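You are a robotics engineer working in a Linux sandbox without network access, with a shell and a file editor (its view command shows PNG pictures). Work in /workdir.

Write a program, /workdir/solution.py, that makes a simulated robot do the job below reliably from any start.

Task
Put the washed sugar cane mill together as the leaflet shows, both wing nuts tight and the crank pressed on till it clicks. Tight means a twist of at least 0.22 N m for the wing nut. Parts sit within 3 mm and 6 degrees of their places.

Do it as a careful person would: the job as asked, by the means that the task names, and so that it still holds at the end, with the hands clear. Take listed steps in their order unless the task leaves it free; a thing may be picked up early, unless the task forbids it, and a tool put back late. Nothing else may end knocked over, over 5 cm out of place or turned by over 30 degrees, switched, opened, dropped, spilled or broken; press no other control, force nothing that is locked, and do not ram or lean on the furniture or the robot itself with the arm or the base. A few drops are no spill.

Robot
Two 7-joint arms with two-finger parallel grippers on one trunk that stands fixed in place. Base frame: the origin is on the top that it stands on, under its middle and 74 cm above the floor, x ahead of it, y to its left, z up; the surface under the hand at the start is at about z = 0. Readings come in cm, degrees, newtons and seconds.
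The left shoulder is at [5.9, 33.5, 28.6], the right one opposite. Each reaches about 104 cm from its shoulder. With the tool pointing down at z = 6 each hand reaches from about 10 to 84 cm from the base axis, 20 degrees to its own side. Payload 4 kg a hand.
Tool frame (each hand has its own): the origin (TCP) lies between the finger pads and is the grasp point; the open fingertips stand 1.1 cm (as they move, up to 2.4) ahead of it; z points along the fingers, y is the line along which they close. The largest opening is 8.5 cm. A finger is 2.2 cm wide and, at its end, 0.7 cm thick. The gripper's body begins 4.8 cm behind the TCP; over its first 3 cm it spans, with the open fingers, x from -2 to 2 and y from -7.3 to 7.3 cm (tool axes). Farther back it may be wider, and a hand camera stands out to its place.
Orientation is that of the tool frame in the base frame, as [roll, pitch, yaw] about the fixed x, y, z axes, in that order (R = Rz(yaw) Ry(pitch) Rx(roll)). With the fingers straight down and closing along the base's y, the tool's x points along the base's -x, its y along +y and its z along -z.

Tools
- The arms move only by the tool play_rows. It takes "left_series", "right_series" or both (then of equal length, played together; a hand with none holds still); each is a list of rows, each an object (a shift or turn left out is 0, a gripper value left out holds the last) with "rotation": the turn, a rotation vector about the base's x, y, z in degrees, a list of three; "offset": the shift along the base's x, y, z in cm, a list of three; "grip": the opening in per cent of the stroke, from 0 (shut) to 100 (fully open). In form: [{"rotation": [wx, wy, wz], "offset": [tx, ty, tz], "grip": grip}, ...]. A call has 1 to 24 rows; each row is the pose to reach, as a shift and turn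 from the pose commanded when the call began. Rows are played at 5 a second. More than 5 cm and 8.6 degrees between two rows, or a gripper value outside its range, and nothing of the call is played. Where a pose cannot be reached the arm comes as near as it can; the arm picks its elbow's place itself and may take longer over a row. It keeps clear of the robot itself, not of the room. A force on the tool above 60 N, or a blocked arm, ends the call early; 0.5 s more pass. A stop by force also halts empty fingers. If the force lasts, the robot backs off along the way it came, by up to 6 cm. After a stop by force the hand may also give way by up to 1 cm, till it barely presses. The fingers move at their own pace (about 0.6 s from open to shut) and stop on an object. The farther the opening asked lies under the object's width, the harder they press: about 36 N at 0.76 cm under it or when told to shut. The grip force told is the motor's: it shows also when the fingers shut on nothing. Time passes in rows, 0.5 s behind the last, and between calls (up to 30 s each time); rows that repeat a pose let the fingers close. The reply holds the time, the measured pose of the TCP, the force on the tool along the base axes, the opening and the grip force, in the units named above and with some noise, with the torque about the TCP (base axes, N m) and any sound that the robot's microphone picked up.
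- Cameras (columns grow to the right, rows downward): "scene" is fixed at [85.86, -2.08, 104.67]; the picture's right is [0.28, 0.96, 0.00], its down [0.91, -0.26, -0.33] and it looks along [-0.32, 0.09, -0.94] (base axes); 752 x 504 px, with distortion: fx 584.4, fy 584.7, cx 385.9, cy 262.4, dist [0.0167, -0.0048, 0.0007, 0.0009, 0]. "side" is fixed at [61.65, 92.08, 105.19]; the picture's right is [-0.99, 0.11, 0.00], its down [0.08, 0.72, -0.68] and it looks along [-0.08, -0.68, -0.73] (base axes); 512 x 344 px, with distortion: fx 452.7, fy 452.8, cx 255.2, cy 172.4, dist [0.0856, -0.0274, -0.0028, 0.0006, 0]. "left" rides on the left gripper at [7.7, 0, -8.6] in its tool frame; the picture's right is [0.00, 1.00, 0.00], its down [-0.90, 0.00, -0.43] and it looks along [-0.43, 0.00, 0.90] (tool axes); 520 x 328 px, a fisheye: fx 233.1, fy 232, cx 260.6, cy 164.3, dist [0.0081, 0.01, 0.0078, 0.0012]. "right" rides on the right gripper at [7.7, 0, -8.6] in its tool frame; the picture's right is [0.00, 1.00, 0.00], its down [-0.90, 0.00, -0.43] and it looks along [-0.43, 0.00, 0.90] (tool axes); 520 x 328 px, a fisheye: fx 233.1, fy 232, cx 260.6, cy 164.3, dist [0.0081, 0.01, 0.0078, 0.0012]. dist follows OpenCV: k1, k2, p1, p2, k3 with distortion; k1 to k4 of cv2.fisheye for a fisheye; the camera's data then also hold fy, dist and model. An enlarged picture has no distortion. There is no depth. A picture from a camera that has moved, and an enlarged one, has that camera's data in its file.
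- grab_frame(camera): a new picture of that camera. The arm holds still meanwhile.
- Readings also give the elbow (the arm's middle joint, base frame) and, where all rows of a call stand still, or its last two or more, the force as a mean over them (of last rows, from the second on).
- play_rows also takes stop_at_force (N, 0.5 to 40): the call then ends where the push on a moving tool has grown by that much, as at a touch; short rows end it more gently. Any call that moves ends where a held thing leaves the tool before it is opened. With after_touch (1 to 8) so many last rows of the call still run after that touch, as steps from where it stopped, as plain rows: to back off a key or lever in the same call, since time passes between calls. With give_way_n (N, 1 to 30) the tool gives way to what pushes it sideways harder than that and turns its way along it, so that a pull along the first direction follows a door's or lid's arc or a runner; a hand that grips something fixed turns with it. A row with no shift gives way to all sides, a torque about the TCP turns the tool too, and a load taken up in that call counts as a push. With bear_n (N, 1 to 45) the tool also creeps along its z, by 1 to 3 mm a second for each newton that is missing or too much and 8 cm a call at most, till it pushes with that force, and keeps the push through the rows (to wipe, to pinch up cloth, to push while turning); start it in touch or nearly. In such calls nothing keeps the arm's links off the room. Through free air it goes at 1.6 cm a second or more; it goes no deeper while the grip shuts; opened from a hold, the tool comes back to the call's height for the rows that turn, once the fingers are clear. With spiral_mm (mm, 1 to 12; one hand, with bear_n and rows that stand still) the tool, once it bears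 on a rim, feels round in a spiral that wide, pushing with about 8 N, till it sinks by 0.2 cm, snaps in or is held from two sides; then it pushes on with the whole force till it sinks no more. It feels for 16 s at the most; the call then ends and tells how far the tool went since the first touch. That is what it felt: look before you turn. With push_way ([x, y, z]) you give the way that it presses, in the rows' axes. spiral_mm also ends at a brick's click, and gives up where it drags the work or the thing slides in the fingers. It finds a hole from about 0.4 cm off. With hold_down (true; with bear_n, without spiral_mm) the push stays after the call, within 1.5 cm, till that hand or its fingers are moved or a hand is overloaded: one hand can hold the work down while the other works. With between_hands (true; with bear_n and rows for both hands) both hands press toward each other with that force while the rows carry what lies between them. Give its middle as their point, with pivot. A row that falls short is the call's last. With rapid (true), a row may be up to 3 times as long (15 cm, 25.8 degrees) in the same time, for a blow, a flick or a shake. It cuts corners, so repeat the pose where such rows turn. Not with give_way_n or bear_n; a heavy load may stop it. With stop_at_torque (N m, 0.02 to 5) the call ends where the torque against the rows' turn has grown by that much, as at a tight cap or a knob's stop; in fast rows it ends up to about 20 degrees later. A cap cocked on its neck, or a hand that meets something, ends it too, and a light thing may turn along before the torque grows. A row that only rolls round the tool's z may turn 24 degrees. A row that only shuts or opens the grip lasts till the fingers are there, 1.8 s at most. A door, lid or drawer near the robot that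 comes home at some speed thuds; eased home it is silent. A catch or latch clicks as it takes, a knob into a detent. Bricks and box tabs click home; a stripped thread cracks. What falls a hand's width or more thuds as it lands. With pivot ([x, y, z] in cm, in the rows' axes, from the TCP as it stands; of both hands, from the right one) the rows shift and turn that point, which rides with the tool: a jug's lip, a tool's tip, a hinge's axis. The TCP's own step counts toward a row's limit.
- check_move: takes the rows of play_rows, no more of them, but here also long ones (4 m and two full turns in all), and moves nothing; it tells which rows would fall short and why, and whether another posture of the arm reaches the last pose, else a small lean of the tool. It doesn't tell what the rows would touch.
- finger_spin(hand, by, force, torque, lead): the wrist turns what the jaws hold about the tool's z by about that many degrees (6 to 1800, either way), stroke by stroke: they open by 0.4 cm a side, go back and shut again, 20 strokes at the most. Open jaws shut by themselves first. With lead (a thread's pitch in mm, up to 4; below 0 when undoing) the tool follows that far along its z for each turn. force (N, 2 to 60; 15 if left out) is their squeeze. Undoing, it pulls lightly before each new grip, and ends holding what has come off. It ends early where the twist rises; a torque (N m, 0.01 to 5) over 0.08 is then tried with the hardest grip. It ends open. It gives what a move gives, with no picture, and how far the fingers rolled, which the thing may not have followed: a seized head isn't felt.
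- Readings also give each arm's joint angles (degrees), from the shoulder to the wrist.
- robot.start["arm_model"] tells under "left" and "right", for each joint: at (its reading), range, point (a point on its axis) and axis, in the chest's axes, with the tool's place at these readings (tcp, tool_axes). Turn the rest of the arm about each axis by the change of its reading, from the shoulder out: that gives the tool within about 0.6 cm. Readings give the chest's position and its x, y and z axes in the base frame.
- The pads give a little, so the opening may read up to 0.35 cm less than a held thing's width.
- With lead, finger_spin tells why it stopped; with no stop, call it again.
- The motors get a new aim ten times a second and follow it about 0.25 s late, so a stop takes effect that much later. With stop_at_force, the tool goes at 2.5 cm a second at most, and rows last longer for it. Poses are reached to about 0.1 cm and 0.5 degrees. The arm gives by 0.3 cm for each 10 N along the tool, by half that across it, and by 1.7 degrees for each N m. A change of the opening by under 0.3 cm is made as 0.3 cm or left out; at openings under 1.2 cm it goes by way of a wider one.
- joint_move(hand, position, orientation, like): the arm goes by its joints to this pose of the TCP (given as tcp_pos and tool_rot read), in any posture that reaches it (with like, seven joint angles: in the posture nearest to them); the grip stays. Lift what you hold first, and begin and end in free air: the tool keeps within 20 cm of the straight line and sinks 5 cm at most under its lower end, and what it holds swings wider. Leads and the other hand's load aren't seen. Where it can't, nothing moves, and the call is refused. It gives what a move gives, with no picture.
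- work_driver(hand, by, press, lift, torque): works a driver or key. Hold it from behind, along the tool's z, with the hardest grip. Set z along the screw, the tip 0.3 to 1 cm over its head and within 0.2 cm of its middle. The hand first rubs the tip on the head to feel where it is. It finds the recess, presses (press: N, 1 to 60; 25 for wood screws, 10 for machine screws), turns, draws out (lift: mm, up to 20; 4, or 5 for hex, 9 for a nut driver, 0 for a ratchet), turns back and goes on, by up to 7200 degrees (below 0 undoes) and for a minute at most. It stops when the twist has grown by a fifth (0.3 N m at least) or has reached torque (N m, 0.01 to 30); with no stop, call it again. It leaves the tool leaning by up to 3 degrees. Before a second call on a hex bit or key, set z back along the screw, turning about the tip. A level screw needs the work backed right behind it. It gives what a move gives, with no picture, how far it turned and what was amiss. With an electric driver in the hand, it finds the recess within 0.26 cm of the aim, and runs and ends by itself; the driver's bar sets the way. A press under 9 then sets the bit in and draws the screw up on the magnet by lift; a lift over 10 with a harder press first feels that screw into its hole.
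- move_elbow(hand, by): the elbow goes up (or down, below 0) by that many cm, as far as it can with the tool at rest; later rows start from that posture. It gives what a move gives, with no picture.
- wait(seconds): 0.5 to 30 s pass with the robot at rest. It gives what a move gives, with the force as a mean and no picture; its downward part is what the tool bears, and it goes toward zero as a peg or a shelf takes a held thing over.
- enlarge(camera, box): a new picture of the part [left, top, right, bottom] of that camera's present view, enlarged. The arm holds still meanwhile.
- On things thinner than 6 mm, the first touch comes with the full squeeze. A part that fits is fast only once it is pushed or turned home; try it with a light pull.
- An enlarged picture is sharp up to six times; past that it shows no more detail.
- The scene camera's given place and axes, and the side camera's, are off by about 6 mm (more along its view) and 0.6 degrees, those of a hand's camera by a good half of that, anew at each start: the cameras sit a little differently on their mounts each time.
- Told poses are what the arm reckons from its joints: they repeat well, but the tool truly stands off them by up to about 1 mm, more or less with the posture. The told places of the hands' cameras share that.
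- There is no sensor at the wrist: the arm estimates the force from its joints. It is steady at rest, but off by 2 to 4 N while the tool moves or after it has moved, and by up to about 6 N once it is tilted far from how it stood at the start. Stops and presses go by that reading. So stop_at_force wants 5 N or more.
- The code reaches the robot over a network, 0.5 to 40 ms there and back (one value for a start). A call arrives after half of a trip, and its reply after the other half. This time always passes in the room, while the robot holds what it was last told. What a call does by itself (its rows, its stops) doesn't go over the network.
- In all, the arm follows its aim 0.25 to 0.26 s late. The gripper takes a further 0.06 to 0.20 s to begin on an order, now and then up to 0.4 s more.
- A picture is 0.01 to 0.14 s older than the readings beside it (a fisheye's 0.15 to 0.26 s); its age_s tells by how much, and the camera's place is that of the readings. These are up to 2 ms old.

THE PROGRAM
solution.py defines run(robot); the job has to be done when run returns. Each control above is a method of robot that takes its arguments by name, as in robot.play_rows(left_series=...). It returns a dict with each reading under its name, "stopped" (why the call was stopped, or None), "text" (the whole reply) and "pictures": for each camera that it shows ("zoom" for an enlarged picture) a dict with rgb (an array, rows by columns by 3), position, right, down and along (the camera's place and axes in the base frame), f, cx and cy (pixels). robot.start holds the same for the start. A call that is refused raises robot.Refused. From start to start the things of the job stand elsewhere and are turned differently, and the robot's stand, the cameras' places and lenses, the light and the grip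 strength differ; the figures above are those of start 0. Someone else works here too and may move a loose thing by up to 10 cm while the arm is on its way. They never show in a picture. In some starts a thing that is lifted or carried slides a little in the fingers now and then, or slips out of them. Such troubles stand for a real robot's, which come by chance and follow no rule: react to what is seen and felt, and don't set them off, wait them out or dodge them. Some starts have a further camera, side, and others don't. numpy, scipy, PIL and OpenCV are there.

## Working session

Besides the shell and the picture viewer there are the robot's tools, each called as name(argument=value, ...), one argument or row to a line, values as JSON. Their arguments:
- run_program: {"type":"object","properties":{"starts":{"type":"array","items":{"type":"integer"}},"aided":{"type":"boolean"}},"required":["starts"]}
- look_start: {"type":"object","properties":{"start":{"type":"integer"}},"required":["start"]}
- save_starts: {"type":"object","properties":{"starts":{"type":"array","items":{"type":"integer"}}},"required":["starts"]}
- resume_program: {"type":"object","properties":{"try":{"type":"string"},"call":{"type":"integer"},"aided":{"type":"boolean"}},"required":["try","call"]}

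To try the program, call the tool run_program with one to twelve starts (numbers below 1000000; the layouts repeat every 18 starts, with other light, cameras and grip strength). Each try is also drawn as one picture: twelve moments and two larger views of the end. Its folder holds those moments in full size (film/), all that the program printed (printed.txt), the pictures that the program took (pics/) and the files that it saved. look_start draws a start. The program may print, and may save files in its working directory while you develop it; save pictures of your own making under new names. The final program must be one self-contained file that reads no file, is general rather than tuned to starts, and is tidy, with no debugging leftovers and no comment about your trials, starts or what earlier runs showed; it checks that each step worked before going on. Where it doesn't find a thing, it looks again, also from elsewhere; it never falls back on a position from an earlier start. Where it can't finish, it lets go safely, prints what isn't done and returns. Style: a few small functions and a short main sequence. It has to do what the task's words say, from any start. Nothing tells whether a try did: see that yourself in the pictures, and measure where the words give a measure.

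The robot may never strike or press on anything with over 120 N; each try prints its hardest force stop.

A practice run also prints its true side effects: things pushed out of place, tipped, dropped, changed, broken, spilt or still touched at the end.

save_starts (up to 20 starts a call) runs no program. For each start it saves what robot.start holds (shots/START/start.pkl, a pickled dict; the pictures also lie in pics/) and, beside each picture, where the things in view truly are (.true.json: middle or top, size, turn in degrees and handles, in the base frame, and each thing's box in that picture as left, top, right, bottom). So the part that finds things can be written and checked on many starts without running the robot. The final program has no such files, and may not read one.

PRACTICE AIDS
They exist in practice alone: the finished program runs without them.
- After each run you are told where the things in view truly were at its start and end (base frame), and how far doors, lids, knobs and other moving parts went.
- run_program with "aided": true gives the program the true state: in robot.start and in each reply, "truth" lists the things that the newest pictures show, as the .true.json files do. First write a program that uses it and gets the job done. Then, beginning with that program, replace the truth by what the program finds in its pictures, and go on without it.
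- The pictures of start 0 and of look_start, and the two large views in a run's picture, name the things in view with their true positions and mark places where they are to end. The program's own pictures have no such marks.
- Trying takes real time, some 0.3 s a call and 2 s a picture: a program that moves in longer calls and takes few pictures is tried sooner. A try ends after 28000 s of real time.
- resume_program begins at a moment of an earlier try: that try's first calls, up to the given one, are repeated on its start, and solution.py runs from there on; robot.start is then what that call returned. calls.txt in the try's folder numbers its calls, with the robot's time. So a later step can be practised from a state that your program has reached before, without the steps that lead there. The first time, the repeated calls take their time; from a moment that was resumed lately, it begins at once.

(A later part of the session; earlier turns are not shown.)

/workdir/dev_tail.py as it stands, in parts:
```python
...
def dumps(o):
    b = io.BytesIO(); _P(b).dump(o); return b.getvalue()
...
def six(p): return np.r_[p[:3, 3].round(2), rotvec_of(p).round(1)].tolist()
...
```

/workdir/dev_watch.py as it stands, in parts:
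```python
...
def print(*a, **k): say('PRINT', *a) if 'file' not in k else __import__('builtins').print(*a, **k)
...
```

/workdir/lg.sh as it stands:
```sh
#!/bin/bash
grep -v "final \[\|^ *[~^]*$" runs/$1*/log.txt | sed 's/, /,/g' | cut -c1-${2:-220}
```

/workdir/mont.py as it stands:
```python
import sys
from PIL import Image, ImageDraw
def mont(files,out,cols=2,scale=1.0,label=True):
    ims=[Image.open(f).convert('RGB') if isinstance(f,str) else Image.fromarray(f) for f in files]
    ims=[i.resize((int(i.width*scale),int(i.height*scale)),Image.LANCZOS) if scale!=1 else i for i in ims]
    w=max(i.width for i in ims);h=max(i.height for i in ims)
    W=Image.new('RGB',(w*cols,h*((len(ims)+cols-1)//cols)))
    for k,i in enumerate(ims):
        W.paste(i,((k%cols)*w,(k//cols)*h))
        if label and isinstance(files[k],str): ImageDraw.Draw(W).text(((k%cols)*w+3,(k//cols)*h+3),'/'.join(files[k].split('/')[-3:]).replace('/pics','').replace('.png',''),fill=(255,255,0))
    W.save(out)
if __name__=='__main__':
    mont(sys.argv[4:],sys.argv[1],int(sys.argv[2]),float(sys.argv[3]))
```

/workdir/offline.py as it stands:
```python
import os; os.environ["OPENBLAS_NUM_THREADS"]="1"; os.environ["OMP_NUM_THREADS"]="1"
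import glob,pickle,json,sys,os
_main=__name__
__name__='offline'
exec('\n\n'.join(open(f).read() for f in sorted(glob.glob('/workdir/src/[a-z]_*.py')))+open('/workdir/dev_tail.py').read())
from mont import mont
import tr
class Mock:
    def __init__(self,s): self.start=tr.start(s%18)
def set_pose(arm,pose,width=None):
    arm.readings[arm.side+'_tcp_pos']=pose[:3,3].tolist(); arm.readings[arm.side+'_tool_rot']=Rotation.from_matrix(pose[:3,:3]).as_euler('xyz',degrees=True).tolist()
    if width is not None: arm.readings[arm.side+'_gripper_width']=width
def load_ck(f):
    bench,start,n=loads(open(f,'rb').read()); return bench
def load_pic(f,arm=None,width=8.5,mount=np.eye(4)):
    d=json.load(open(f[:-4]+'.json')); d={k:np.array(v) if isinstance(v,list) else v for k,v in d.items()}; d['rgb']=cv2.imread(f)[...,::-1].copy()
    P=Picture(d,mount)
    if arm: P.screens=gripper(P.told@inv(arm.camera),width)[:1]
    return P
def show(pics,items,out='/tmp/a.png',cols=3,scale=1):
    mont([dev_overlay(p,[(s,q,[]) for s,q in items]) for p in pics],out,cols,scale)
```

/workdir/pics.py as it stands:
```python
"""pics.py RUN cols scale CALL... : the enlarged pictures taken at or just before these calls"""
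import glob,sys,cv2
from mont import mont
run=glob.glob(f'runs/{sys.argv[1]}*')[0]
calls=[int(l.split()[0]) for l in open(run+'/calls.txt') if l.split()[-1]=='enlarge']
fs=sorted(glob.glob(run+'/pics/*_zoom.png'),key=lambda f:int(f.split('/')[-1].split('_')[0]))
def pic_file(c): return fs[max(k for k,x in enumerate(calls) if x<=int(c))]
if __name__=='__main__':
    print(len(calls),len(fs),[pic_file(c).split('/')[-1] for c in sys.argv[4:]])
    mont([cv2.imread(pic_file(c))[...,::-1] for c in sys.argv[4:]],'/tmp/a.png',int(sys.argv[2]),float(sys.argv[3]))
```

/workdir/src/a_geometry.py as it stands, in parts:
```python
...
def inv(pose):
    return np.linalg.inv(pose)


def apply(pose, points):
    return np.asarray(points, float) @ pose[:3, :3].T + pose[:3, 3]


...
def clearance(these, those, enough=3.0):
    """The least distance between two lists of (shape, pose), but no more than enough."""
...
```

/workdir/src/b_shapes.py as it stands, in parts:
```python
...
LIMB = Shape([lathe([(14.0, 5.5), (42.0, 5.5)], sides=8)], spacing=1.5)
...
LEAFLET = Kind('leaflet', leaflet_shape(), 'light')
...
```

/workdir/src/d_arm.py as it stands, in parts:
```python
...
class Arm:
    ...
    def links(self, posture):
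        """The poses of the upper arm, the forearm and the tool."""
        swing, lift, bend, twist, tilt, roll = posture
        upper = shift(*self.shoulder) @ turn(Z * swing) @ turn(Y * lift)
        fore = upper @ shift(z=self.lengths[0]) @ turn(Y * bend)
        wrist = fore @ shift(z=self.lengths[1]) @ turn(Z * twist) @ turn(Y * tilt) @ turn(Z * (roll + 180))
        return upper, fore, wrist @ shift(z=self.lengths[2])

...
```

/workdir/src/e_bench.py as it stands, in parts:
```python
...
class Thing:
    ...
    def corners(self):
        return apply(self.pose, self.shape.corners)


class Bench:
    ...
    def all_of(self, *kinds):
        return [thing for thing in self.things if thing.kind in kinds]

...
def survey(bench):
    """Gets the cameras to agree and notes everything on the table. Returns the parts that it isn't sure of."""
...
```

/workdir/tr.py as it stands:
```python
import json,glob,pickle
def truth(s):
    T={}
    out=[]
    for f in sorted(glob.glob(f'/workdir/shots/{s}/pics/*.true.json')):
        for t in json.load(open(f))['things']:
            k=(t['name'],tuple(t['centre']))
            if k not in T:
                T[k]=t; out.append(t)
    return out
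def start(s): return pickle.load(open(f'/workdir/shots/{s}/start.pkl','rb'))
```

```bash
cd /workdir && cat m_nuts.py; ./lg.sh 037_start71 300 | awk -F'[][ ]' '$2>=70 && $2<=112' | grep -v genexpr; echo; ./lg.sh 037_start71 330 | awk -F'[][ ]' '$2>=355 && $2<=425' | grep -v genexpr;  ./lg.sh 037_start71 330 | awk -F'[][ ]' '$2>=500 && $2<=530' | grep -v genexpr
```

```text
def dev_main(bench):
    attempt(bench, 3, survey)
    for nut in bench.all_of(NUT):
        for k in range(2):
            picture = locate(bench, nut)
            goals = [bench.frame.pose @ seat for seat in free_seats(bench, NUT)]
            arm, carry, final = plan(bench, nut, goals, bench.arms)
            say('PRINT roll before', six(inv(NUT.level(nut.pose)) @ nut.pose)[3:], 'final', final)
            end = take(bench, arm, nut, carry, picture)
            say('PRINT in hand', six(arm.in_hand @ carry.grip.pose), arm.width)
            if not final: set_down(bench, arm, end); continue
            put_aside(bench, arm); break
[71 276s] sightings juice pan [(2.42,0.61),(2.38,0.6),(2.28,0.58),(2.28,0.58),(2.17,0.52),(2.06,0.51)] err [-0.02,-0.06,-0.33] yaw 145.7/146.0 tilt 1.8/7 (call 71)
[71 277s] plan juice pan right grip 5 final True pick [9.0,70.0,35.0,-9.0,64.0,47.0] put [43.0,56.0,66.0,-14.0,60.0,104.0] [49.27,-1.1,1.42]
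[74 279s]     move_elbow right hand out of reach,approached as far as the arm can: row 1
[77 281s]    grasp ['juice pan'] moved [0.04,-0.02,0.02,0.5,0.6,-0.2] share 0.82 fig 9 err [0.0,-0.02,-0.03] yaw 145.8/146.0 tilt 7.2/7 (call 77)
[79 282s]     play_rows the right upper arm leant on something,up to 40 N hardest press of base,trunk or arm so far: 40 N
[80 283s]     play_rows the right upper arm leant on something,up to 40 N hardest press of base,trunk or arm so far: 40 N
[81 283s]     play_rows right hand out of reach,approached as far as the arm can: row 1 (row 1: joint 4 at its end (1 is at the shoulder); short by 1.0 cm and 1.0 degrees) the right upper arm leant on something,up to 40 N hardest press of base,trunk or arm so far: 40 N
[81 283s] PRINT fit_part: something is in the way
[82 284s]     play_rows the right upper arm leant on something,up to 35 N hardest press of base,trunk or arm so far: 40 N
[83 285s]     play_rows the right upper arm leant on something,up to 34 N hardest press of base,trunk or arm so far: 40 N
[84 285s]     play_rows hardest press of base,trunk or arm so far: 40 N
[85 286s]     wait hardest press of base,trunk or arm so far: 40 N
[86 290s] sightings juice pan [(2.5,0.63),(2.49,0.63),(2.35,0.57),(2.3,0.55),(2.06,0.46),(1.96,0.41)] err [0.0,-0.13,-0.41] yaw 146.0/146.0 tilt 2.6/7 (call 86)
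[86 290s] plan juice pan right grip 5 final True pick [9.0,69.0,38.0,-9.0,62.0,47.0] put [43.0,56.0,66.0,-14.0,60.0,104.0] [49.27,-1.1,1.42]
[87 291s]     play_rows hardest press of base,trunk or arm so far: 40 N
[88 291s]     play_rows hardest press of base,trunk or arm so far: 40 N
[89 292s]     play_rows hardest press of base,trunk or arm so far: 40 N
[90 292s]     wait hardest press of base,trunk or arm so far: 40 N
[91 293s]    grasp ['juice pan'] moved [-0.04,0.01,0.07,2.2,3.0,0.1] share 0.83 fig 13 err [0.0,-0.04,-0.03] yaw 145.8/146.0 tilt 7.1/7 (call 91)
[92 294s]     play_rows hardest press of base,trunk or arm so far: 40 N
[93 295s]     play_rows the right upper arm leant on something,up to 37 N hardest press of base,trunk or arm so far: 40 N
[94 295s]     play_rows the right upper arm leant on something,up to 36 N hardest press of base,trunk or arm so far: 40 N
[95 296s]     play_rows right hand out of reach,approached as far as the arm can: row 1 (row 1: joint 4 at its end (1 is at the shoulder); short by 2.0 cm and 1.0 degrees) the right upper arm leant on something,up to 36 N hardest press of base,trunk or arm so far: 40 N
[95 296s] PRINT fit_part: something is in the way
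[96 296s]     play_rows the right upper arm leant on something,up to 36 N hardest press of base,trunk or arm so far: 40 N
[97 297s]     play_rows the right upper arm leant on something,up to 34 N hardest press of base,trunk or arm so far: 40 N
[98 298s]     move_elbow right hand out of reach,approached as far as the arm can: row 1 hardest press of base,trunk or arm so far: 40 N
[99 298s]     play_rows hardest press of base,trunk or arm so far: 40 N
[100 298s]     wait hardest press of base,trunk or arm so far: 40 N
[101 301s] sightings juice pan [(2.49,0.62),(2.47,0.6),(2.36,0.57),(2.35,0.57),(2.32,0.55),(2.26,0.55)] err [0.04,-0.03,-0.33] yaw 145.7/146.0 tilt 1.6/7 (call 101)
[101 302s] plan juice pan right grip 9 final True pick [13.0,65.0,53.0,-23.0,48.0,61.0] put [49.0,60.0,63.0,-27.0,66.0,116.0] [49.27,-1.1,1.42]
[102 302s]     play_rows hardest press of base,trunk or arm so far: 40 N
[103 303s]     play_rows hardest press of base,trunk or arm so far: 40 N
[104 303s]     play_rows hardest press of base,trunk or arm so far: 40 N
[105 304s]     wait hardest press of base,trunk or arm so far: 40 N
[106 305s]    grasp ['juice pan'] moved [-0.01,-0.01,0.04,2.1,3.2,0.1] share 0.83 fig 17 err [-0.01,-0.03,0.0] yaw 145.8/146.0 tilt 7.0/7 (call 106)
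[107 306s]     play_rows hardest press of base,trunk or arm so far: 40 N
[108 307s]     play_rows hardest press of base,trunk or arm so far: 40 N
[109 307s]     play_rows hardest press of base,trunk or arm so far: 40 N
[109 307s]    shut to 0.3 [-1.3,-0.2,0.2]
[110 308s]     wait hardest press of base,trunk or arm so far: 40 N
[111 308s]    held juice pan moved [0.1,-0.1,-0.0] [-0.01,-0.12,-0.01] fig 18 toolerr [0.11,-0.03,-0.1] bias 0.11 err [0.01,-0.17,0.13] yaw 145.7/146.0 tilt 6.6/7 (call 111)
[112 309s]     play_rows hardest press of base,trunk or arm so far: 40 N
[112 309s] taken juice pan width 0.33 force 35.8 [0.1,0.9,-1.0] in hand [-0.01,-0.12,-0.02,0.1,-0.1,-0.0]

[355 541s]     play_rows hardest press of base,trunk or arm so far: 40 N
[356 541s]     wait hardest press of base,trunk or arm so far: 40 N
[357 542s]    seen_in ['top plate'] moved [-0.04,-0.02,-0.02,-0.3,0.0,0.0] share 0.81 fig 95 err [-0.02,0.03,-0.04] yaw 126.2/-54.0 tilt 0.3/0 (call 353)
[357 542s] CHECKPOINT plate
[358 542s]     play_rows hardest press of base,trunk or arm so far: 40 N
[359 543s]     move_elbow right hand out of reach,approached as far as the arm can: row 1 hardest press of base,trunk or arm so far: 40 N
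[360 544s]     play_rows hardest press of base,trunk or arm so far: 40 N
[361 545s]     play_rows hardest press of base,trunk or arm so far: 40 N
[362 545s]     play_rows hardest press of base,trunk or arm so far: 40 N
[363 547s]     play_rows hardest press of base,trunk or arm so far: 40 N
[364 547s]     play_rows hardest press of base,trunk or arm so far: 40 N
[365 547s]     wait hardest press of base,trunk or arm so far: 40 N
[366 549s] sightings wing nut [(2.59,0.82),(1.02,0.23),(0.83,0.14),(0.83,0.17),(0.79,0.13),(0.72,0.17)] err [-0.05,-0.0,-0.0] yaw 7.5/7.0 tilt 89.8/90 (call 366)
[366 573s] plan wing nut right grip 2 final False pick [69.0,68.0,41.0,-0.0,71.0,152.0] put [42.0,86.0,32.0,58.0,92.0,-123.0] [33.44,27.75,1.13]
[367 576s]     play_rows hardest press of base,trunk or arm so far: 40 N
[368 577s]     play_rows hardest press of base,trunk or arm so far: 40 N
[369 578s]     play_rows hardest press of base,trunk or arm so far: 40 N
[370 579s]     play_rows hardest press of base,trunk or arm so far: 40 N
[371 580s]     play_rows hardest press of base,trunk or arm so far: 40 N
[372 581s]     play_rows hardest press of base,trunk or arm so far: 40 N
[373 581s]     wait hardest press of base,trunk or arm so far: 40 N
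[374 582s]    grasp ['wing nut'] moved [-0.05,0.02,-0.09,-0.3,0.9,0.2] share 0.8 fig 99 err [0.01,0.04,-0.05] yaw 7.3/7.0 tilt 90.3/90 (call 374)
[375 583s]     play_rows hardest press of base,trunk or arm so far: 40 N
[376 583s]     play_rows hardest press of base,trunk or arm so far: 40 N
[377 584s]     play_rows hardest press of base,trunk or arm so far: 40 N
[377 584s]    shut to 3.51 [-0.8,1.4,0.6]
[378 584s]     play_rows hardest press of base,trunk or arm so far: 40 N
[378 584s] taken wing nut width 3.51 force 39.9 [-1.2,-0.3,-1.6] in hand [0.0,0.5,0.08,18.5,0.0,0.0]
[379 587s]     play_rows hardest press of base,trunk or arm so far: 40 N
[380 589s]     play_rows the right upper arm leant on something,up to 32 N hardest press of base,trunk or arm so far: 40 N
[381 590s]     move_elbow right hand out of reach,approached as far as the arm can: row 1 the right upper arm leant on something,up to 35 N hardest press of base,trunk or arm so far: 40 N
[382 591s]     play_rows the right upper arm leant on something,up to 70 N hardest press of base,trunk or arm so far: 70 N stops so far: 1 stopped in row 4 (right hand): the arm was blocked (upper arm on something outside); the commanded pose is now the measured one
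[382 591s] PRINT fit_part: the right arm was stopped on its way
[383 591s]     wait the right upper arm leant on something,up to 33 N hardest press of base,trunk or arm so far: 70 N stops so far: 1
[384 592s]     play_rows the right upper arm leant on something,up to 29 N hardest press of base,trunk or arm so far: 70 N stops so far: 1
[385 594s]     play_rows the right upper arm leant on something,up to 5 N hardest press of base,trunk or arm so far: 70 N stops so far: 1
[386 596s]     play_rows hardest press of base,trunk or arm so far: 70 N stops so far: 1
[387 597s]     move_elbow right hand out of reach,approached as far as the arm can: row 1 hardest press of base,trunk or arm so far: 70 N stops so far: 1
[388 597s]     play_rows hardest press of base,trunk or arm so far: 70 N stops so far: 1
[389 598s]     play_rows hardest press of base,trunk or arm so far: 70 N stops so far: 1
[390 598s]     play_rows hardest press of base,trunk or arm so far: 70 N stops so far: 1
[391 599s]     play_rows hardest press of base,trunk or arm so far: 70 N stops so far: 1
[391 599s] let go at [38.56,-4.59,1.55,36.8,-93.1,-76.6] z 1.58 force [-1.4,-0.5,2.7]
[392 599s]     play_rows hardest press of base,trunk or arm so far: 70 N stops so far: 1
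[393 600s]     play_rows hardest press of base,trunk or arm so far: 70 N stops so far: 1
[394 600s]     play_rows hardest press of base,trunk or arm so far: 70 N stops so far: 1
[395 602s]     play_rows hardest press of base,trunk or arm so far: 70 N stops so far: 1
[396 602s]     play_rows hardest press of base,trunk or arm so far: 70 N stops so far: 1
[397 603s]     play_rows hardest press of base,trunk or arm so far: 70 N stops so far: 1
[398 604s]     play_rows hardest press of base,trunk or arm so far: 70 N stops so far: 1
[399 604s]     play_rows hardest press of base,trunk or arm so far: 70 N stops so far: 1
[400 605s]     wait hardest press of base,trunk or arm so far: 70 N stops so far: 1
[401 607s] sightings wing nut [(2.6,0.82),(2.58,0.79),(1.02,0.22),(0.84,0.14),(0.77,0.12),(0.57,0.16)] err [-0.11,-0.01,-0.0] yaw 7.5/7.0 tilt 90.2/90 (call 401)
[401 622s] plan wing nut right grip 2 final False pick [69.0,67.0,42.0,0.0,70.0,152.0] put [42.0,86.0,32.0,58.0,92.0,-123.0] [33.44,27.75,1.13]
[402 625s]     play_rows hardest press of base,trunk or arm so far: 70 N stops so far: 1
[403 626s]     play_rows hardest press of base,trunk or arm so far: 70 N stops so far: 1
[404 626s]     play_rows hardest press of base,trunk or arm so far: 70 N stops so far: 1
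[405 628s]     play_rows hardest press of base,trunk or arm so far: 70 N stops so far: 1
[406 628s]     play_rows hardest press of base,trunk or arm so far: 70 N stops so far: 1
[407 629s]     play_rows hardest press of base,trunk or arm so far: 70 N stops so far: 1
[408 629s]     wait hardest press of base,trunk or arm so far: 70 N stops so far: 1
[409 630s]    grasp ['wing nut'] moved [-0.07,0.04,-0.14,0.4,0.2,-0.3] share 0.78 fig 103 err [-0.03,0.06,-0.03] yaw 7.2/7.0 tilt 90.5/90 (call 409)
[410 631s]     play_rows hardest press of base,trunk or arm so far: 70 N stops so far: 1
[411 632s]     play_rows hardest press of base,trunk or arm so far: 70 N stops so far: 1
[412 632s]     play_rows hardest press of base,trunk or arm so far: 70 N stops so far: 1
[412 632s]    shut to 3.51 [-1.3,0.5,2.0]
[413 633s]     play_rows hardest press of base,trunk or arm so far: 70 N stops so far: 1
[413 633s] taken wing nut width 3.51 force 40.4 [0.3,-0.6,-0.3] in hand [0.0,0.51,0.08,18.9,0.0,0.0]
[414 635s]     play_rows hardest press of base,trunk or arm so far: 70 N stops so far: 1
[415 637s]     play_rows the right upper arm leant on something,up to 34 N hardest press of base,trunk or arm so far: 70 N stops so far: 1
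[416 638s]     move_elbow right hand out of reach,approached as far as the arm can: row 1 the right upper arm leant on something,up to 34 N hardest press of base,trunk or arm so far: 70 N stops so far: 1
[417 638s]     play_rows the right upper arm leant on something,up to 69 N hardest press of base,trunk or arm so far: 70 N stops so far: 2 stopped in row 4 (right hand): the arm was blocked (upper arm on something outside); the commanded pose is now the measured one
[417 638s] PRINT fit_part: the right arm was stopped on its way
[418 639s]     wait the right upper arm leant on something,up to 52 N hardest press of base,trunk or arm so far: 70 N stops so far: 2
[419 639s]     play_rows the right upper arm leant on something,up to 49 N hardest press of base,trunk or arm so far: 70 N stops so far: 2
[420 642s]     play_rows the right upper arm leant on something,up to 23 N hardest press of base,trunk or arm so far: 70 N stops so far: 2
[421 644s]     play_rows hardest press of base,trunk or arm so far: 70 N stops so far: 2
[422 645s]     move_elbow right hand out of reach,approached as far as the arm can: row 1 hardest press of base,trunk or arm so far: 70 N stops so far: 2
[423 645s]     play_rows hardest press of base,trunk or arm so far: 70 N stops so far: 2
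[424 645s]     play_rows hardest press of base,trunk or arm so far: 70 N stops so far: 2
[425 646s]     play_rows hardest press of base,trunk or arm so far: 70 N stops so far: 2
[500 748s]     wait hardest press of base,trunk or arm so far: 70 N stops so far: 4
[501 752s] sightings wing nut [(2.65,0.84),(2.64,0.83),(1.08,0.24),(0.82,0.16),(0.77,0.11),(0.74,0.16)] err [-0.03,0.05,-0.01] yaw 6.2/6.0 tilt 90.9/90 (call 501)
[501 787s] plan wing nut right grip 2 final False pick [69.0,67.0,43.0,0.0,69.0,152.0] put [42.0,86.0,32.0,58.0,92.0,-123.0] [33.44,27.75,1.13]
[502 790s]     play_rows hardest press of base,trunk or arm so far: 70 N stops so far: 4
[503 791s]     play_rows hardest press of base,trunk or arm so far: 70 N stops so far: 4
[504 791s]     play_rows hardest press of base,trunk or arm so far: 70 N stops so far: 4
[505 793s]     play_rows hardest press of base,trunk or arm so far: 70 N stops so far: 4
[506 794s]     play_rows hardest press of base,trunk or arm so far: 70 N stops so far: 4
[507 794s]     play_rows hardest press of base,trunk or arm so far: 70 N stops so far: 4
[508 794s]     wait hardest press of base,trunk or arm so far: 70 N stops so far: 4
[509 795s]    grasp ['wing nut'] moved [-0.06,0.02,-0.09,-0.1,0.4,-0.0] share 0.79 fig 115 err [0.02,-0.01,-0.04] yaw 6.2/6.0 tilt 90.6/90 (call 480)
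[510 796s]     play_rows hardest press of base,trunk or arm so far: 70 N stops so far: 4
[511 799s]     play_rows hardest press of base,trunk or arm so far: 70 N stops so far: 4 stopped in row 2 (right hand): FORCE
[512 800s]     play_rows hardest press of base,trunk or arm so far: 70 N stops so far: 4
[513 800s]     play_rows hardest press of base,trunk or arm so far: 70 N stops so far: 4
[513 800s] PRINT fit_part: something is in the way
[514 801s]     play_rows hardest press of base,trunk or arm so far: 70 N stops so far: 4
[515 802s]     play_rows hardest press of base,trunk or arm so far: 70 N stops so far: 4
[516 803s]     play_rows hardest press of base,trunk or arm so far: 70 N stops so far: 4
[517 804s]     play_rows hardest press of base,trunk or arm so far: 70 N stops so far: 4
[518 805s]     play_rows hardest press of base,trunk or arm so far: 70 N stops so far: 4
[519 805s]     play_rows hardest press of base,trunk or arm so far: 70 N stops so far: 4
[520 806s]     wait hardest press of base,trunk or arm so far: 70 N stops so far: 4
[521 809s] sightings wing nut [(2.65,0.84),(2.61,0.81),(1.05,0.24),(0.79,0.2),(0.75,0.17),(0.74,0.11)] err [-0.01,-0.05,-0.0] yaw 6.2/6.0 tilt 90.5/90 (call 480)
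[521 831s] plan wing nut left grip 9 final False pick [-2.0,33.0,132.0,-3.0,27.0,-5.0] put [-19.0,48.0,90.0,-5.0,53.0,-16.0] [48.5,17.11,0.76]
[522 834s]     play_rows hardest press of base,trunk or arm so far: 70 N stops so far: 4
[523 835s]     play_rows hardest press of base,trunk or arm so far: 70 N stops so far: 4
[524 835s]     play_rows hardest press of base,trunk or arm so far: 70 N stops so far: 4
[525 836s]     wait hardest press of base,trunk or arm so far: 70 N stops so far: 4
[526 838s]    grasp ['wing nut'] moved [0.0,-0.08,-0.09,-0.6,0.1,0.2] share 0.81 fig 119 err [-0.05,0.03,0.02] yaw 6.5/6.0 tilt 89.8/90 (call 526)
[527 838s]     play_rows hardest press of base,trunk or arm so far: 70 N stops so far: 4
[528 839s]     play_rows hardest press of base,trunk or arm so far: 70 N stops so far: 4
[529 840s]     play_rows hardest press of base,trunk or arm so far: 70 N stops so far: 4
[529 840s]    shut to 2.11 [0.9,0.7,0.9]
[530 841s]     play_rows hardest press of base,trunk or arm so far: 70 N stops so far: 4
[530 841s] taken wing nut width 2.11 force 41.1 [0.5,0.1,0.0] in hand [-0.55,0.0,0.09,0.0,17.9,0.0]
```

```bash
cd /workdir && ./lg.sh 037_start74 260 | awk -F'[][ ]' '$2>=250 && $2<=312' | grep -v genexpr; python3 pics.py 037_start71 3 0.7 74 79 93 365 510 520
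```

```text
[250 473s] taken drive roller width 3.96 force 41.3 [-0.2,-0.2,-5.9] in hand [0.34,0.23,-0.06,8.9,-0.0,-1.9]
[255 479s]    see_frame ['frame'] moved [-0.09,0.14,0.03,-0.0,-0.0,0.0] share 0.83 fig 65 
[255 480s]    held drive roller moved [-0.0,0.1,-0.1] [0.0,-0.01,0.0] fig 66 toolerr [0.0,-0.01,-0.09] bias 0.06 err [0.02,-0.01,-0.01] yaw 128.8/-67.0 tilt 9.1/91 (call 253)
[258 482s]    see_frame ['frame'] moved [-0.03,0.01,0.02,0.0,0.0,0.0] share 0.83 fig 67 
[258 483s]    held drive roller moved [-0.0,0.1,-0.0] [0.0,-0.01,-0.0] fig 68 toolerr [-0.03,-0.02,-0.08] bias 0.06 err [0.01,0.02,0.08] yaw 128.3/-73.0 tilt 9.1/90 (call 258)
[260 484s] let go at [0.05,3.78,10.64,-9.2,-0.1,-0.1] z 10.66 force [0.2,1.0,-0.5]
[264 487s]    seen_in ['drive roller'] moved [0.06,-0.16,0.03,1.2,0.9,1.8] share 0.41 fig 69 err [0.19,-0.17,0.0] yaw 130.3/-141.0 tilt 9.3/90 (call 264)
[264 487s] PRINT NOT SITTING drive roller
[271 492s]    seen_in ['drive roller'] moved [-0.05,0.04,0.02,0.2,-0.2,0.1] share 0.72 fig 70 err [0.09,0.03,-0.01] yaw 128.6/-141.0 tilt 0.3/90 (call 271)
[271 492s] CHECKPOINT roller
[276 497s] sightings top plate [(3.2,0.93),(1.92,0.48),(1.72,0.28),(1.28,0.28),(0.79,0.08),(0.73,0.09)] err [0.1,-0.11,0.06] yaw -88.9/91.0 tilt 1.0/0 (call 276)
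[276 498s] plan top plate right grip 1 final True pick [4.0,48.0,86.0,1.0,47.0,-87.0] put [37.0,31.0,95.0,0.0,53.0,88.0] [43.7,-4.8,13.02]
[279 499s]     move_elbow right hand out of reach,approached as far as the arm can: row 1
[282 501s]    grasp ['top plate'] moved [0.01,0.0,-0.02,0.1,-1.0,-0.0] share 0.86 fig 74 err [0.09,-0.09,-0.05] yaw -89.0/91.0 tilt 0.6/0 (call 282)
[285 503s]    shut to 5.59 [0.6,-1.2,2.0]
[287 504s]    held top plate moved [0.0,-0.1,-0.0] [-0.01,0.03,0.01] fig 75 toolerr [-0.11,0.1,0.12] bias -0.05 err [0.1,-0.13,-0.12] yaw -89.0/91.0 tilt 0.8/1 (call 287)
[288 505s] taken top plate width 5.59 force 40.4 [0.3,-1.3,-5.0] in hand [-0.0,0.03,0.01,0.0,-0.1,-0.0]
[290 509s] SLIDE top plate [-0.12,0.16,0.08] down in tool [-0.0,0.0,1.0] at [44.0,-5.0,20.0] -52.0 1 go
[293 511s]    see_frame ['frame'] moved [0.19,-0.13,0.03,0.0,-0.0,-0.2] share 0.85 fig 76 
[293 512s]    held top plate moved [-0.0,-0.8,0.0] [-0.02,-0.01,0.03] fig 77 toolerr [0.03,-0.02,0.12] bias -0.05 err [0.04,-0.01,-0.12] yaw 128.5/-51.0 tilt 0.8/1 (call 293)
[296 514s]    see_frame ['frame'] moved [-0.02,0.0,0.02,-0.0,-0.0,0.0] share 0.86 fig 78 
[296 514s]    held top plate moved [-0.0,0.0,0.0] [-0.01,-0.0,-0.0] fig 79 toolerr [0.07,-0.04,0.1] bias -0.05 err [0.08,-0.03,-0.1] yaw 128.6/-51.0 tilt 0.1/1 (call 296)
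[298 515s] let go at [0.03,3.8,12.9,-0.3,0.1,-0.2] z 12.92 force [0.7,-1.7,-3.9]
[302 517s]    seen_in ['top plate'] moved [0.41,-0.81,0.8,0.3,-0.2,-0.1] share 0.7 fig 80 err [0.47,-0.82,0.77] yaw 128.2/-52.0 tilt 0.4/0 (call 298)
[302 517s] PRINT NOT SITTING top plate
[307 520s]    seen_in ['top plate'] moved [0.0,0.01,-0.08,0.6,-0.4,-0.0] share 0.91 fig 81 err [0.06,0.0,-0.01] yaw 128.3/-52.0 tilt 0.7/0 (call 307)
[307 520s] CHECKPOINT plate
114 114 ['087_zoom.png', '094_zoom.png', '110_zoom.png', '397_zoom.png', '558_zoom.png', '558_zoom.png']
```

View /tmp/a.png

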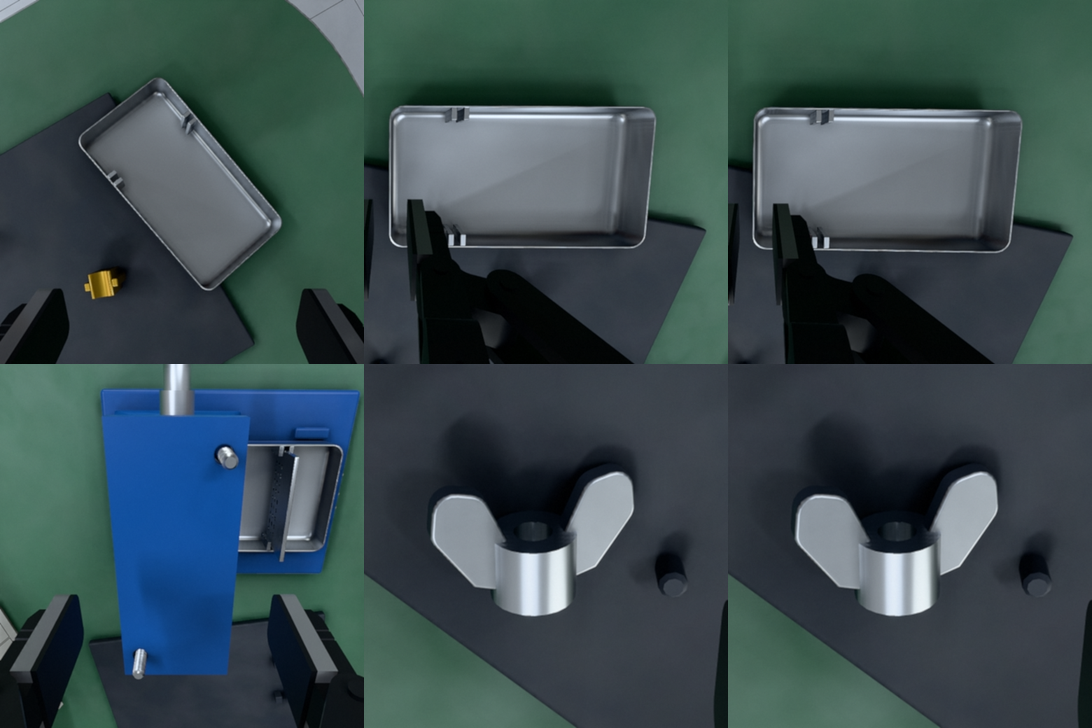

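```bash
cd /workdir && grep -c "leant on" runs/0[23]*/log.txt | grep -v ":0"; grep -h "leant on" runs/0[23]*/log.txt | grep -o "the [a-z]* [a-z ]* leant on [a-z ]*" | sort | uniq -c; ls runs/037_start71/film runs/037_start71/*.txt; cat runs/037_start71/printed.txt | head; python3 - <<'EOF'
import tr,json
s=tr.start(71%18)
print(json.dumps(s['arm_model']['right']))
EOF
```

```text
runs/024_start4/log.txt:2
runs/037_start71/log.txt:30
runs/037_start73/log.txt:2
      4 the left upper arm leant on something
     30 the right upper arm leant on something
runs/037_start71/calls.txt
runs/037_start71/log.txt
runs/037_start71/printed.txt

runs/037_start71/film:
00_0s.png
01_42s.png
02_92s.png
03_169s.png
04_270s.png
05_375s.png
06_582s.png
07_799s.png
08_986s.png
09_1153s.png
10_1421s.png
11_1633s.png
{"at": [0.84, 19.54, -37.68, 79.83, 11.73, 84.54, 141.98], "range": [[-175.0, 175.0], [-126.0, 126.0], [-175.0, 175.0], [2.0, 145.0], [-175.0, 175.0], [-117.0, 117.0], [-175.0, 175.0]], "point": [[6.0, -33.0, -12.83], [6.01, -33.54, 0.0], [13.05, -34.07, 19.83], [19.71, -33.47, 39.79], [35.69, -20.19, 37.95], [43.99, -13.68, 36.96], [43.97, -13.63, 20.21]], "axis": [[0.0, 0.0, 1.0], [-0.0146, 0.9999, 0.0], [-0.3344, -0.0049, -0.9424], [-0.5875, 0.783, 0.2044], [-0.7844, -0.6131, 0.0942], [-0.6157, 0.788, 0.0021], [0.0005, -0.0023, 1.0]], "slides": [false, false, false, false, false, false, false], "tcp": [43.96, -13.6, 6.01], "tool_axes": [[-1.0, 0.0003, 0.0005], [0.0003, 1.0, 0.0023], [-0.0005, 0.0023, -1.0]]}
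```

View /workdir/runs/037_start71/film.png

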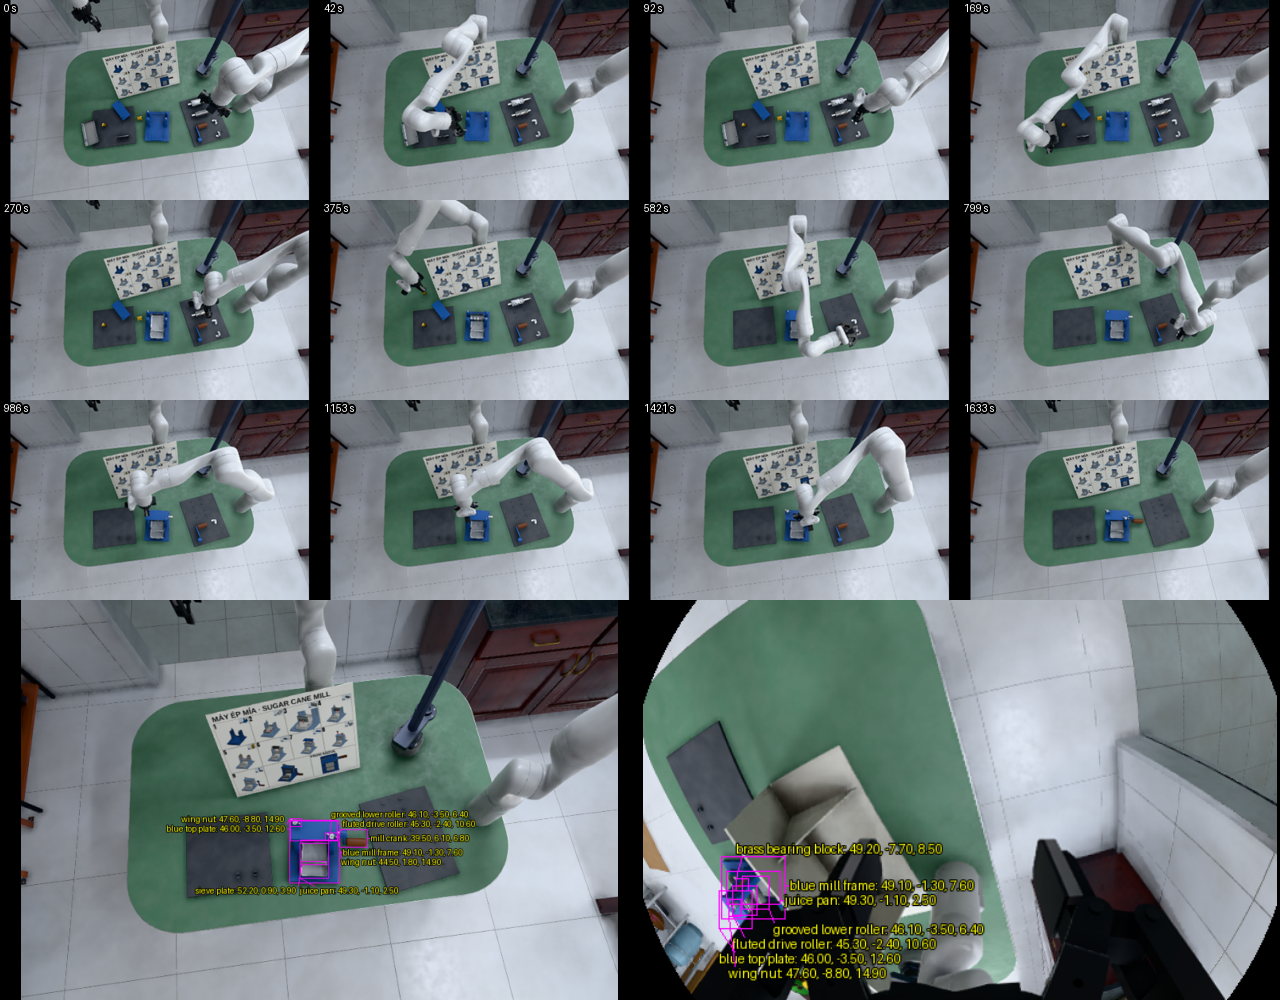

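```bash
cd /workdir && grep -h "leaflet" runs/037_start7[13]/log.txt | cut -c1-200 | grep -v final; grep -B6 -A3 "leant on" runs/037_start73/log.txt | cut -c1-220 | grep -v genexpr; grep -B3 -A1 "leant on" runs/024_start4/log.txt | cut -c1-220;  cat > /tmp/t.py <<'EOF'
exec(open('/workdir/offline.py').read())
b=load_ck('runs/037_start71/ck_0069_survey.pkl') if os.path.exists('runs/037_start71/ck_0069_survey.pkl') else load_ck(glob.glob('runs/037_start71/ck*survey.pkl')[0])
L=b.all_of(LEAFLET)[0]; print(six(L.pose), L.corners.round(1).tolist())
arm=b.right; print(arm.shoulder,arm.lengths)
for post in ([9,70,35,-9,64,47],[13,65,53,-23,48,61],[69,68,41,0,71,152],[42,86,32,58,92,-123],[42,80,32,58,92,-123]):
    up,fore,tool=arm.links(np.array(post,float))
    pts=apply(inv(up)@L.pose,L.shape.skin); k=(pts[:,2]>-5)&(pts[:,2]<47); pts=pts[k]
    d=np.hypot(pts[:,0],pts[:,1]); 
    print(post,clearance([(LIMB,up)],[(L.shape,L.pose)],9).round(1),pts[d.argmin()].round(1),[pts[(np.abs(pts[:,1]-y)<1)][:,0].min().round(1) if (np.abs(pts[:,1]-y)<1).any() else None for y in (-9,-6,-3,0,3,6,9)])
print([t for t in tr.truth(71%18) if 'leaf' in t['name']])
EOF
python3 /tmp/t.py
```

```text
[17 28s] leaflet err [-0.05, 0.39, -0.16] yaw 143.3/143.0 tilt 0.0/0 (call 17)
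[17 23s] leaflet err [0.09, 0.11, -0.16] yaw 86.2/87.0 tilt 0.0/0 (call 17)
[501 780s] plan wing nut left grip 2 final False pick [15.0, 52.0, 82.0, -0.0, 47.0, -27.0] put [-16.0, 69.0, 81.0, 63.0, 74.0, -150.0] [59.0, 45.99, 0.35]
[506 786s]    grasp ['wing nut'] moved [-0.06, -0.01, -0.09, 0.9, -0.1, -0.2] share 0.75 fig 102 err [-0.08, -0.1, -0.08] yaw 132.4/131.0 tilt 90.7/90 (call 506)
[509 788s]    shut to 3.53 [-0.5, 0.9, 1.8]
[510 789s] taken wing nut width 3.53 force 31.8 [2.4, 0.8, -0.6] in hand [0.0, -0.53, 0.09, -19.7, 0.0, -0.0]
[511 792s]     play_rows the left upper arm leant on something, up to 10 N
[512 793s]     move_elbow left hand out of reach, approached as far as the arm can: row 1 the left upper arm leant on something, up to 9 N
[516 795s] let go at [49.14, 8.85, 0.32, 12.8, 27.0, 89.1] z 0.32 force [1.1, -0.5, 2.7]
[523 801s] sightings wing nut [(2.36, 0.72), (1.93, 0.47), (1.63, 0.43), (1.57, 0.41), (1.44, 0.37), (0.66, 0.22)] err [-0.03, -0.04, 0.02] yaw 161.2/161.0 tilt 0.3/0 (call 523)
[523 803s] plan wing nut left grip 0 final True pick [14.0, 49.0, 84.0, -0.0, 47.0, 33.0] put [-35.0, 37.0, 78.0, -0.0, 65.0, -4.0] [50.19, 2.41, 14.41]
[671 242s] sightings crank [(3.13, 0.88), (1.85, 0.51), (1.45, 0.3), (0.95, 0.2), (0.85, 0.19), (0.8, 0.21)] err [0.01, -0.05, 0.04] yaw 33.8/29.0 tilt 80.4/10 (call 671)
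[671 242s] plan crank left grip 0 final True pick [-30.0, 42.0, 117.0, 83.0, 26.0, -138.0] put [-12.0, 38.0, 123.0, -98.0, 45.0, -24.0] [46.93, -0.25, 10.54]
[676 247s]    grasp ['crank'] moved [0.01, 0.01, -0.04, -0.2, 0.4, -0.0] share 0.77 fig 17 err [0.03, -0.04, 0.0] yaw 33.2/29.0 tilt 80.0/10 (call 676)
[678 249s]     play_rows the left upper arm leant on something, up to 42 N hardest press of base, trunk or arm so far: 46 N
[679 250s]     play_rows the left upper arm leant on something, up to 42 N hardest press of base, trunk or arm so far: 46 N
Traceback (most recent call last):
[27.69, -27.35, -0.0, -0.0, 0.0, 143.3] [[50.1, -32.5, 0.1], [50.2, -32.3, 0.3], [41.1, -44.5, 26.1], [41.3, -44.3, 26.3], [16.4, -7.4, 0.1], [16.5, -7.2, 0.3], [7.4, -19.4, 26.1], [7.6, -19.2, 26.3], [49.2, -31.9, -0.0], [38.0, -47.0, -0.0], [38.0, -47.0, 0.2], [17.1, -8.0, -0.0], [5.9, -23.1, -0.0], [5.9, -23.1, 0.2]]
[  6.   -33.01  28.58] [42.0802721  31.44305488 30.95000808]
[9, 70, 35, -9, 64, 47] 2.0 [ 7.   2.6 12.6] [np.float64(10.6), np.float64(9.6), np.float64(8.6), np.float64(7.6), np.float64(6.6), np.float64(5.6), np.float64(4.6)]
[13, 65, 53, -23, 48, 61] 2.8 [ 7.8  2.5 11. ] [np.float64(11.7), np.float64(10.6), np.float64(9.5), np.float64(8.4), np.float64(7.4), np.float64(6.2), np.float64(5.1)]
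[69, 68, 41, 0, 71, 152] 2.5 [ 6.7 -0.9 10.5] [np.float64(5.8), np.float64(6.1), np.float64(6.4), np.float64(6.7), np.float64(7.1), None, None]
[42, 86, 32, 58, 92, -123] 0.6 [ 3.1 -0.1 12.1] [np.float64(3.3), np.float64(3.2), np.float64(3.2), np.float64(3.1), np.float64(3.1), np.float64(3.1), np.float64(3.0)]
[42, 80, 32, 58, 92, -123] 1.4 [ 4.4 -0.1 11.7] [np.float64(4.7), np.float64(4.6), np.float64(4.5), np.float64(4.4), np.float64(4.3), np.float64(4.2), np.float64(4.1)]
[{'name': 'cane mill leaflet', 'centre': [27.6, -28.0, 13.3], 'size': [42.0, 19.3, 26.5], 'yaw': 143.0, 'tilt': 0, 'foot_top_z': [0.0, 26.5], 'box': [-15, -78, 87, 137]}]
```

save_starts(
  starts=[100,101,102,103,104,105,106,107,108,109,110,111,112,113,114,115,116,117,118,119],
)

```text
shots/100: start.pkl, pics/000_scene.true.json, pics/000_right.true.json, pics/000_left.true.json, pics/000_side.true.json
shots/101: start.pkl, pics/000_scene.true.json, pics/000_right.true.json, pics/000_left.true.json, pics/000_side.true.json
shots/102: start.pkl, pics/000_scene.true.json, pics/000_right.true.json, pics/000_left.true.json, pics/000_side.true.json
shots/103: start.pkl, pics/000_scene.true.json, pics/000_right.true.json, pics/000_left.true.json, pics/000_side.true.json
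shots/104: start.pkl, pics/000_scene.true.json, pics/000_right.true.json, pics/000_left.true.json, pics/000_side.true.json
shots/105: start.pkl, pics/000_scene.true.json, pics/000_right.true.json, pics/000_left.true.json, pics/000_side.true.json
shots/106: start.pkl, pics/000_scene.true.json, pics/000_right.true.json, pics/000_left.true.json, pics/000_side.true.json
shots/107: start.pkl, pics/000_scene.true.json, pics/000_right.true.json, pics/000_left.true.json, pics/000_side.true.json
shots/108: start.pkl, pics/000_scene.true.json, pics/000_right.true.json, pics/000_left.true.json, pics/000_side.true.json
shots/109: start.pkl, pics/000_scene.true.json, pics/000_right.true.json, pics/000_left.true.json, pics/000_side.true.json
shots/110: start.pkl, pics/000_scene.true.json, pics/000_right.true.json, pics/000_left.true.json, pics/000_side.true.json
shots/111: start.pkl, pics/000_scene.true.json, pics/000_right.true.json, pics/000_left.true.json, pics/000_side.true.json
shots/112: start.pkl, pics/000_scene.true.json, pics/000_right.true.json, pics/000_left.true.json, pics/000_side.true.json
shots/113: start.pkl, pics/000_scene.true.json, pics/000_right.true.json, pics/000_left.true.json, pics/000_side.true.json
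shots/114: start.pkl, pics/000_scene.true.json, pics/000_right.true.json, pics/000_left.true.json, pics/000_side.true.json
shots/115: start.pkl, pics/000_scene.true.json, pics/000_right.true.json, pics/000_left.true.json, pics/000_side.true.json
shots/116: start.pkl, pics/000_scene.true.json, pics/000_right.true.json, pics/000_left.true.json, pics/000_side.true.json
shots/117: start.pkl, pics/000_scene.true.json, pics/000_right.true.json, pics/000_left.true.json, pics/000_side.true.json
shots/118: start.pkl, pics/000_scene.true.json, pics/000_right.true.json, pics/000_left.true.json, pics/000_side.true.json
shots/119: start.pkl, pics/000_scene.true.json, pics/000_right.true.json, pics/000_left.true.json, pics/000_side.true.json
```

```bash
cd /workdir && cat tr.py; ls shots | tr '\n' ' '; du -sh runs shots; df -h . | tail -1
```

```text
import json,glob,pickle
def truth(s):
    T={}
    out=[]
    for f in sorted(glob.glob(f'/workdir/shots/{s}/pics/*.true.json')):
        for t in json.load(open(f))['things']:
            k=(t['name'],tuple(t['centre']))
            if k not in T:
                T[k]=t; out.append(t)
    return out
def start(s): return pickle.load(open(f'/workdir/shots/{s}/start.pkl','rb'))
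0 1 10 100 101 102 103 104 105 106 107 108 109 11 110 111 112 113 114 115 116 117 118 119 12 13 14 15 16 17 2 3 4 5 6 7 8 9 9.1G	runs
147M	shots
/dev/vda        252G   11G   71G  14% /
```

```bash
cd /workdir && cat > t_tilts.py <<'EOF'
import tr,collections,os
C=collections.defaultdict(collections.Counter)
for s in sorted(map(int,os.listdir('shots'))):
    for t in tr.truth(s): C[t['name']][(t['tilt'],round(t['foot_top_z'][0],1))]+=1
for k,v in C.items(): print(k,sorted(v.items()))
EOF
python3 t_tilts.py | sed 's/, /,/g'; python3 - <<'EOF'
import tr
for s in (100,118,10,101,119,11):
    print(s,[(t['name'].split()[-1],t['centre'][:2],t['yaw']) for t in tr.truth(s) if t['name'].split()[-1] in ('frame','nut','pan')])
EOF
```

```text
blue mill frame [((0,0.0),38)]
juice pan [((0,0.8),22),((4,0.0),6),((5,0.0),6),((7,0.0),4)]
sieve plate [((0,0.8),38)]
grooved lower roller [((90,0.8),38)]
fluted drive roller [((90,0.8),38)]
brass bearing block [((0,0.0),17),((0,0.8),54),((90,0.0),5)]
blue top plate [((0,0.8),19),((4,-0.1),19)]
wing nut [((0,0.8),8),((89,-0.6),2),((90,0.0),20),((90,0.3),6),((90,0.8),38),((120,-0.5),2)]
mill crank [((90,0.8),38)]
cane mill leaflet [((0,0.0),35)]
long dark parts board [((0,0.0),38)]
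wide dark parts board [((0,0.0),32)]
100 [('frame', [47.8, -4.0], 126.0), ('pan', [80.3, -25.0], -141.0), ('nut', [29.0, 24.5], 179.0), ('nut', [21.4, 35.8], -38.0)]
118 [('frame', [47.8, -3.9], 126.0), ('pan', [80.3, -25.0], -141.0), ('nut', [29.0, 24.5], 179.0), ('nut', [21.3, 35.8], -38.0)]
10 [('frame', [47.8, -3.9], 126.0), ('pan', [80.3, -25.0], -141.0), ('nut', [29.0, 24.5], 179.0), ('nut', [21.3, 35.8], -38.0)]
101 [('frame', [44.8, -1.9], 125.0), ('pan', [74.5, -29.3], -115.0), ('nut', [25.2, 27.6], 106.0), ('nut', [22.3, 38.2], -24.0)]
119 [('frame', [44.8, -1.8], 125.0), ('pan', [74.5, -29.3], -115.0), ('nut', [25.2, 27.6], 106.0), ('nut', [22.3, 38.2], -24.0)]
11 [('frame', [44.8, -1.8], 125.0), ('pan', [74.5, -29.3], -115.0), ('nut', [25.2, 27.6], 106.0), ('nut', [22.3, 38.2], -24.0)]
```

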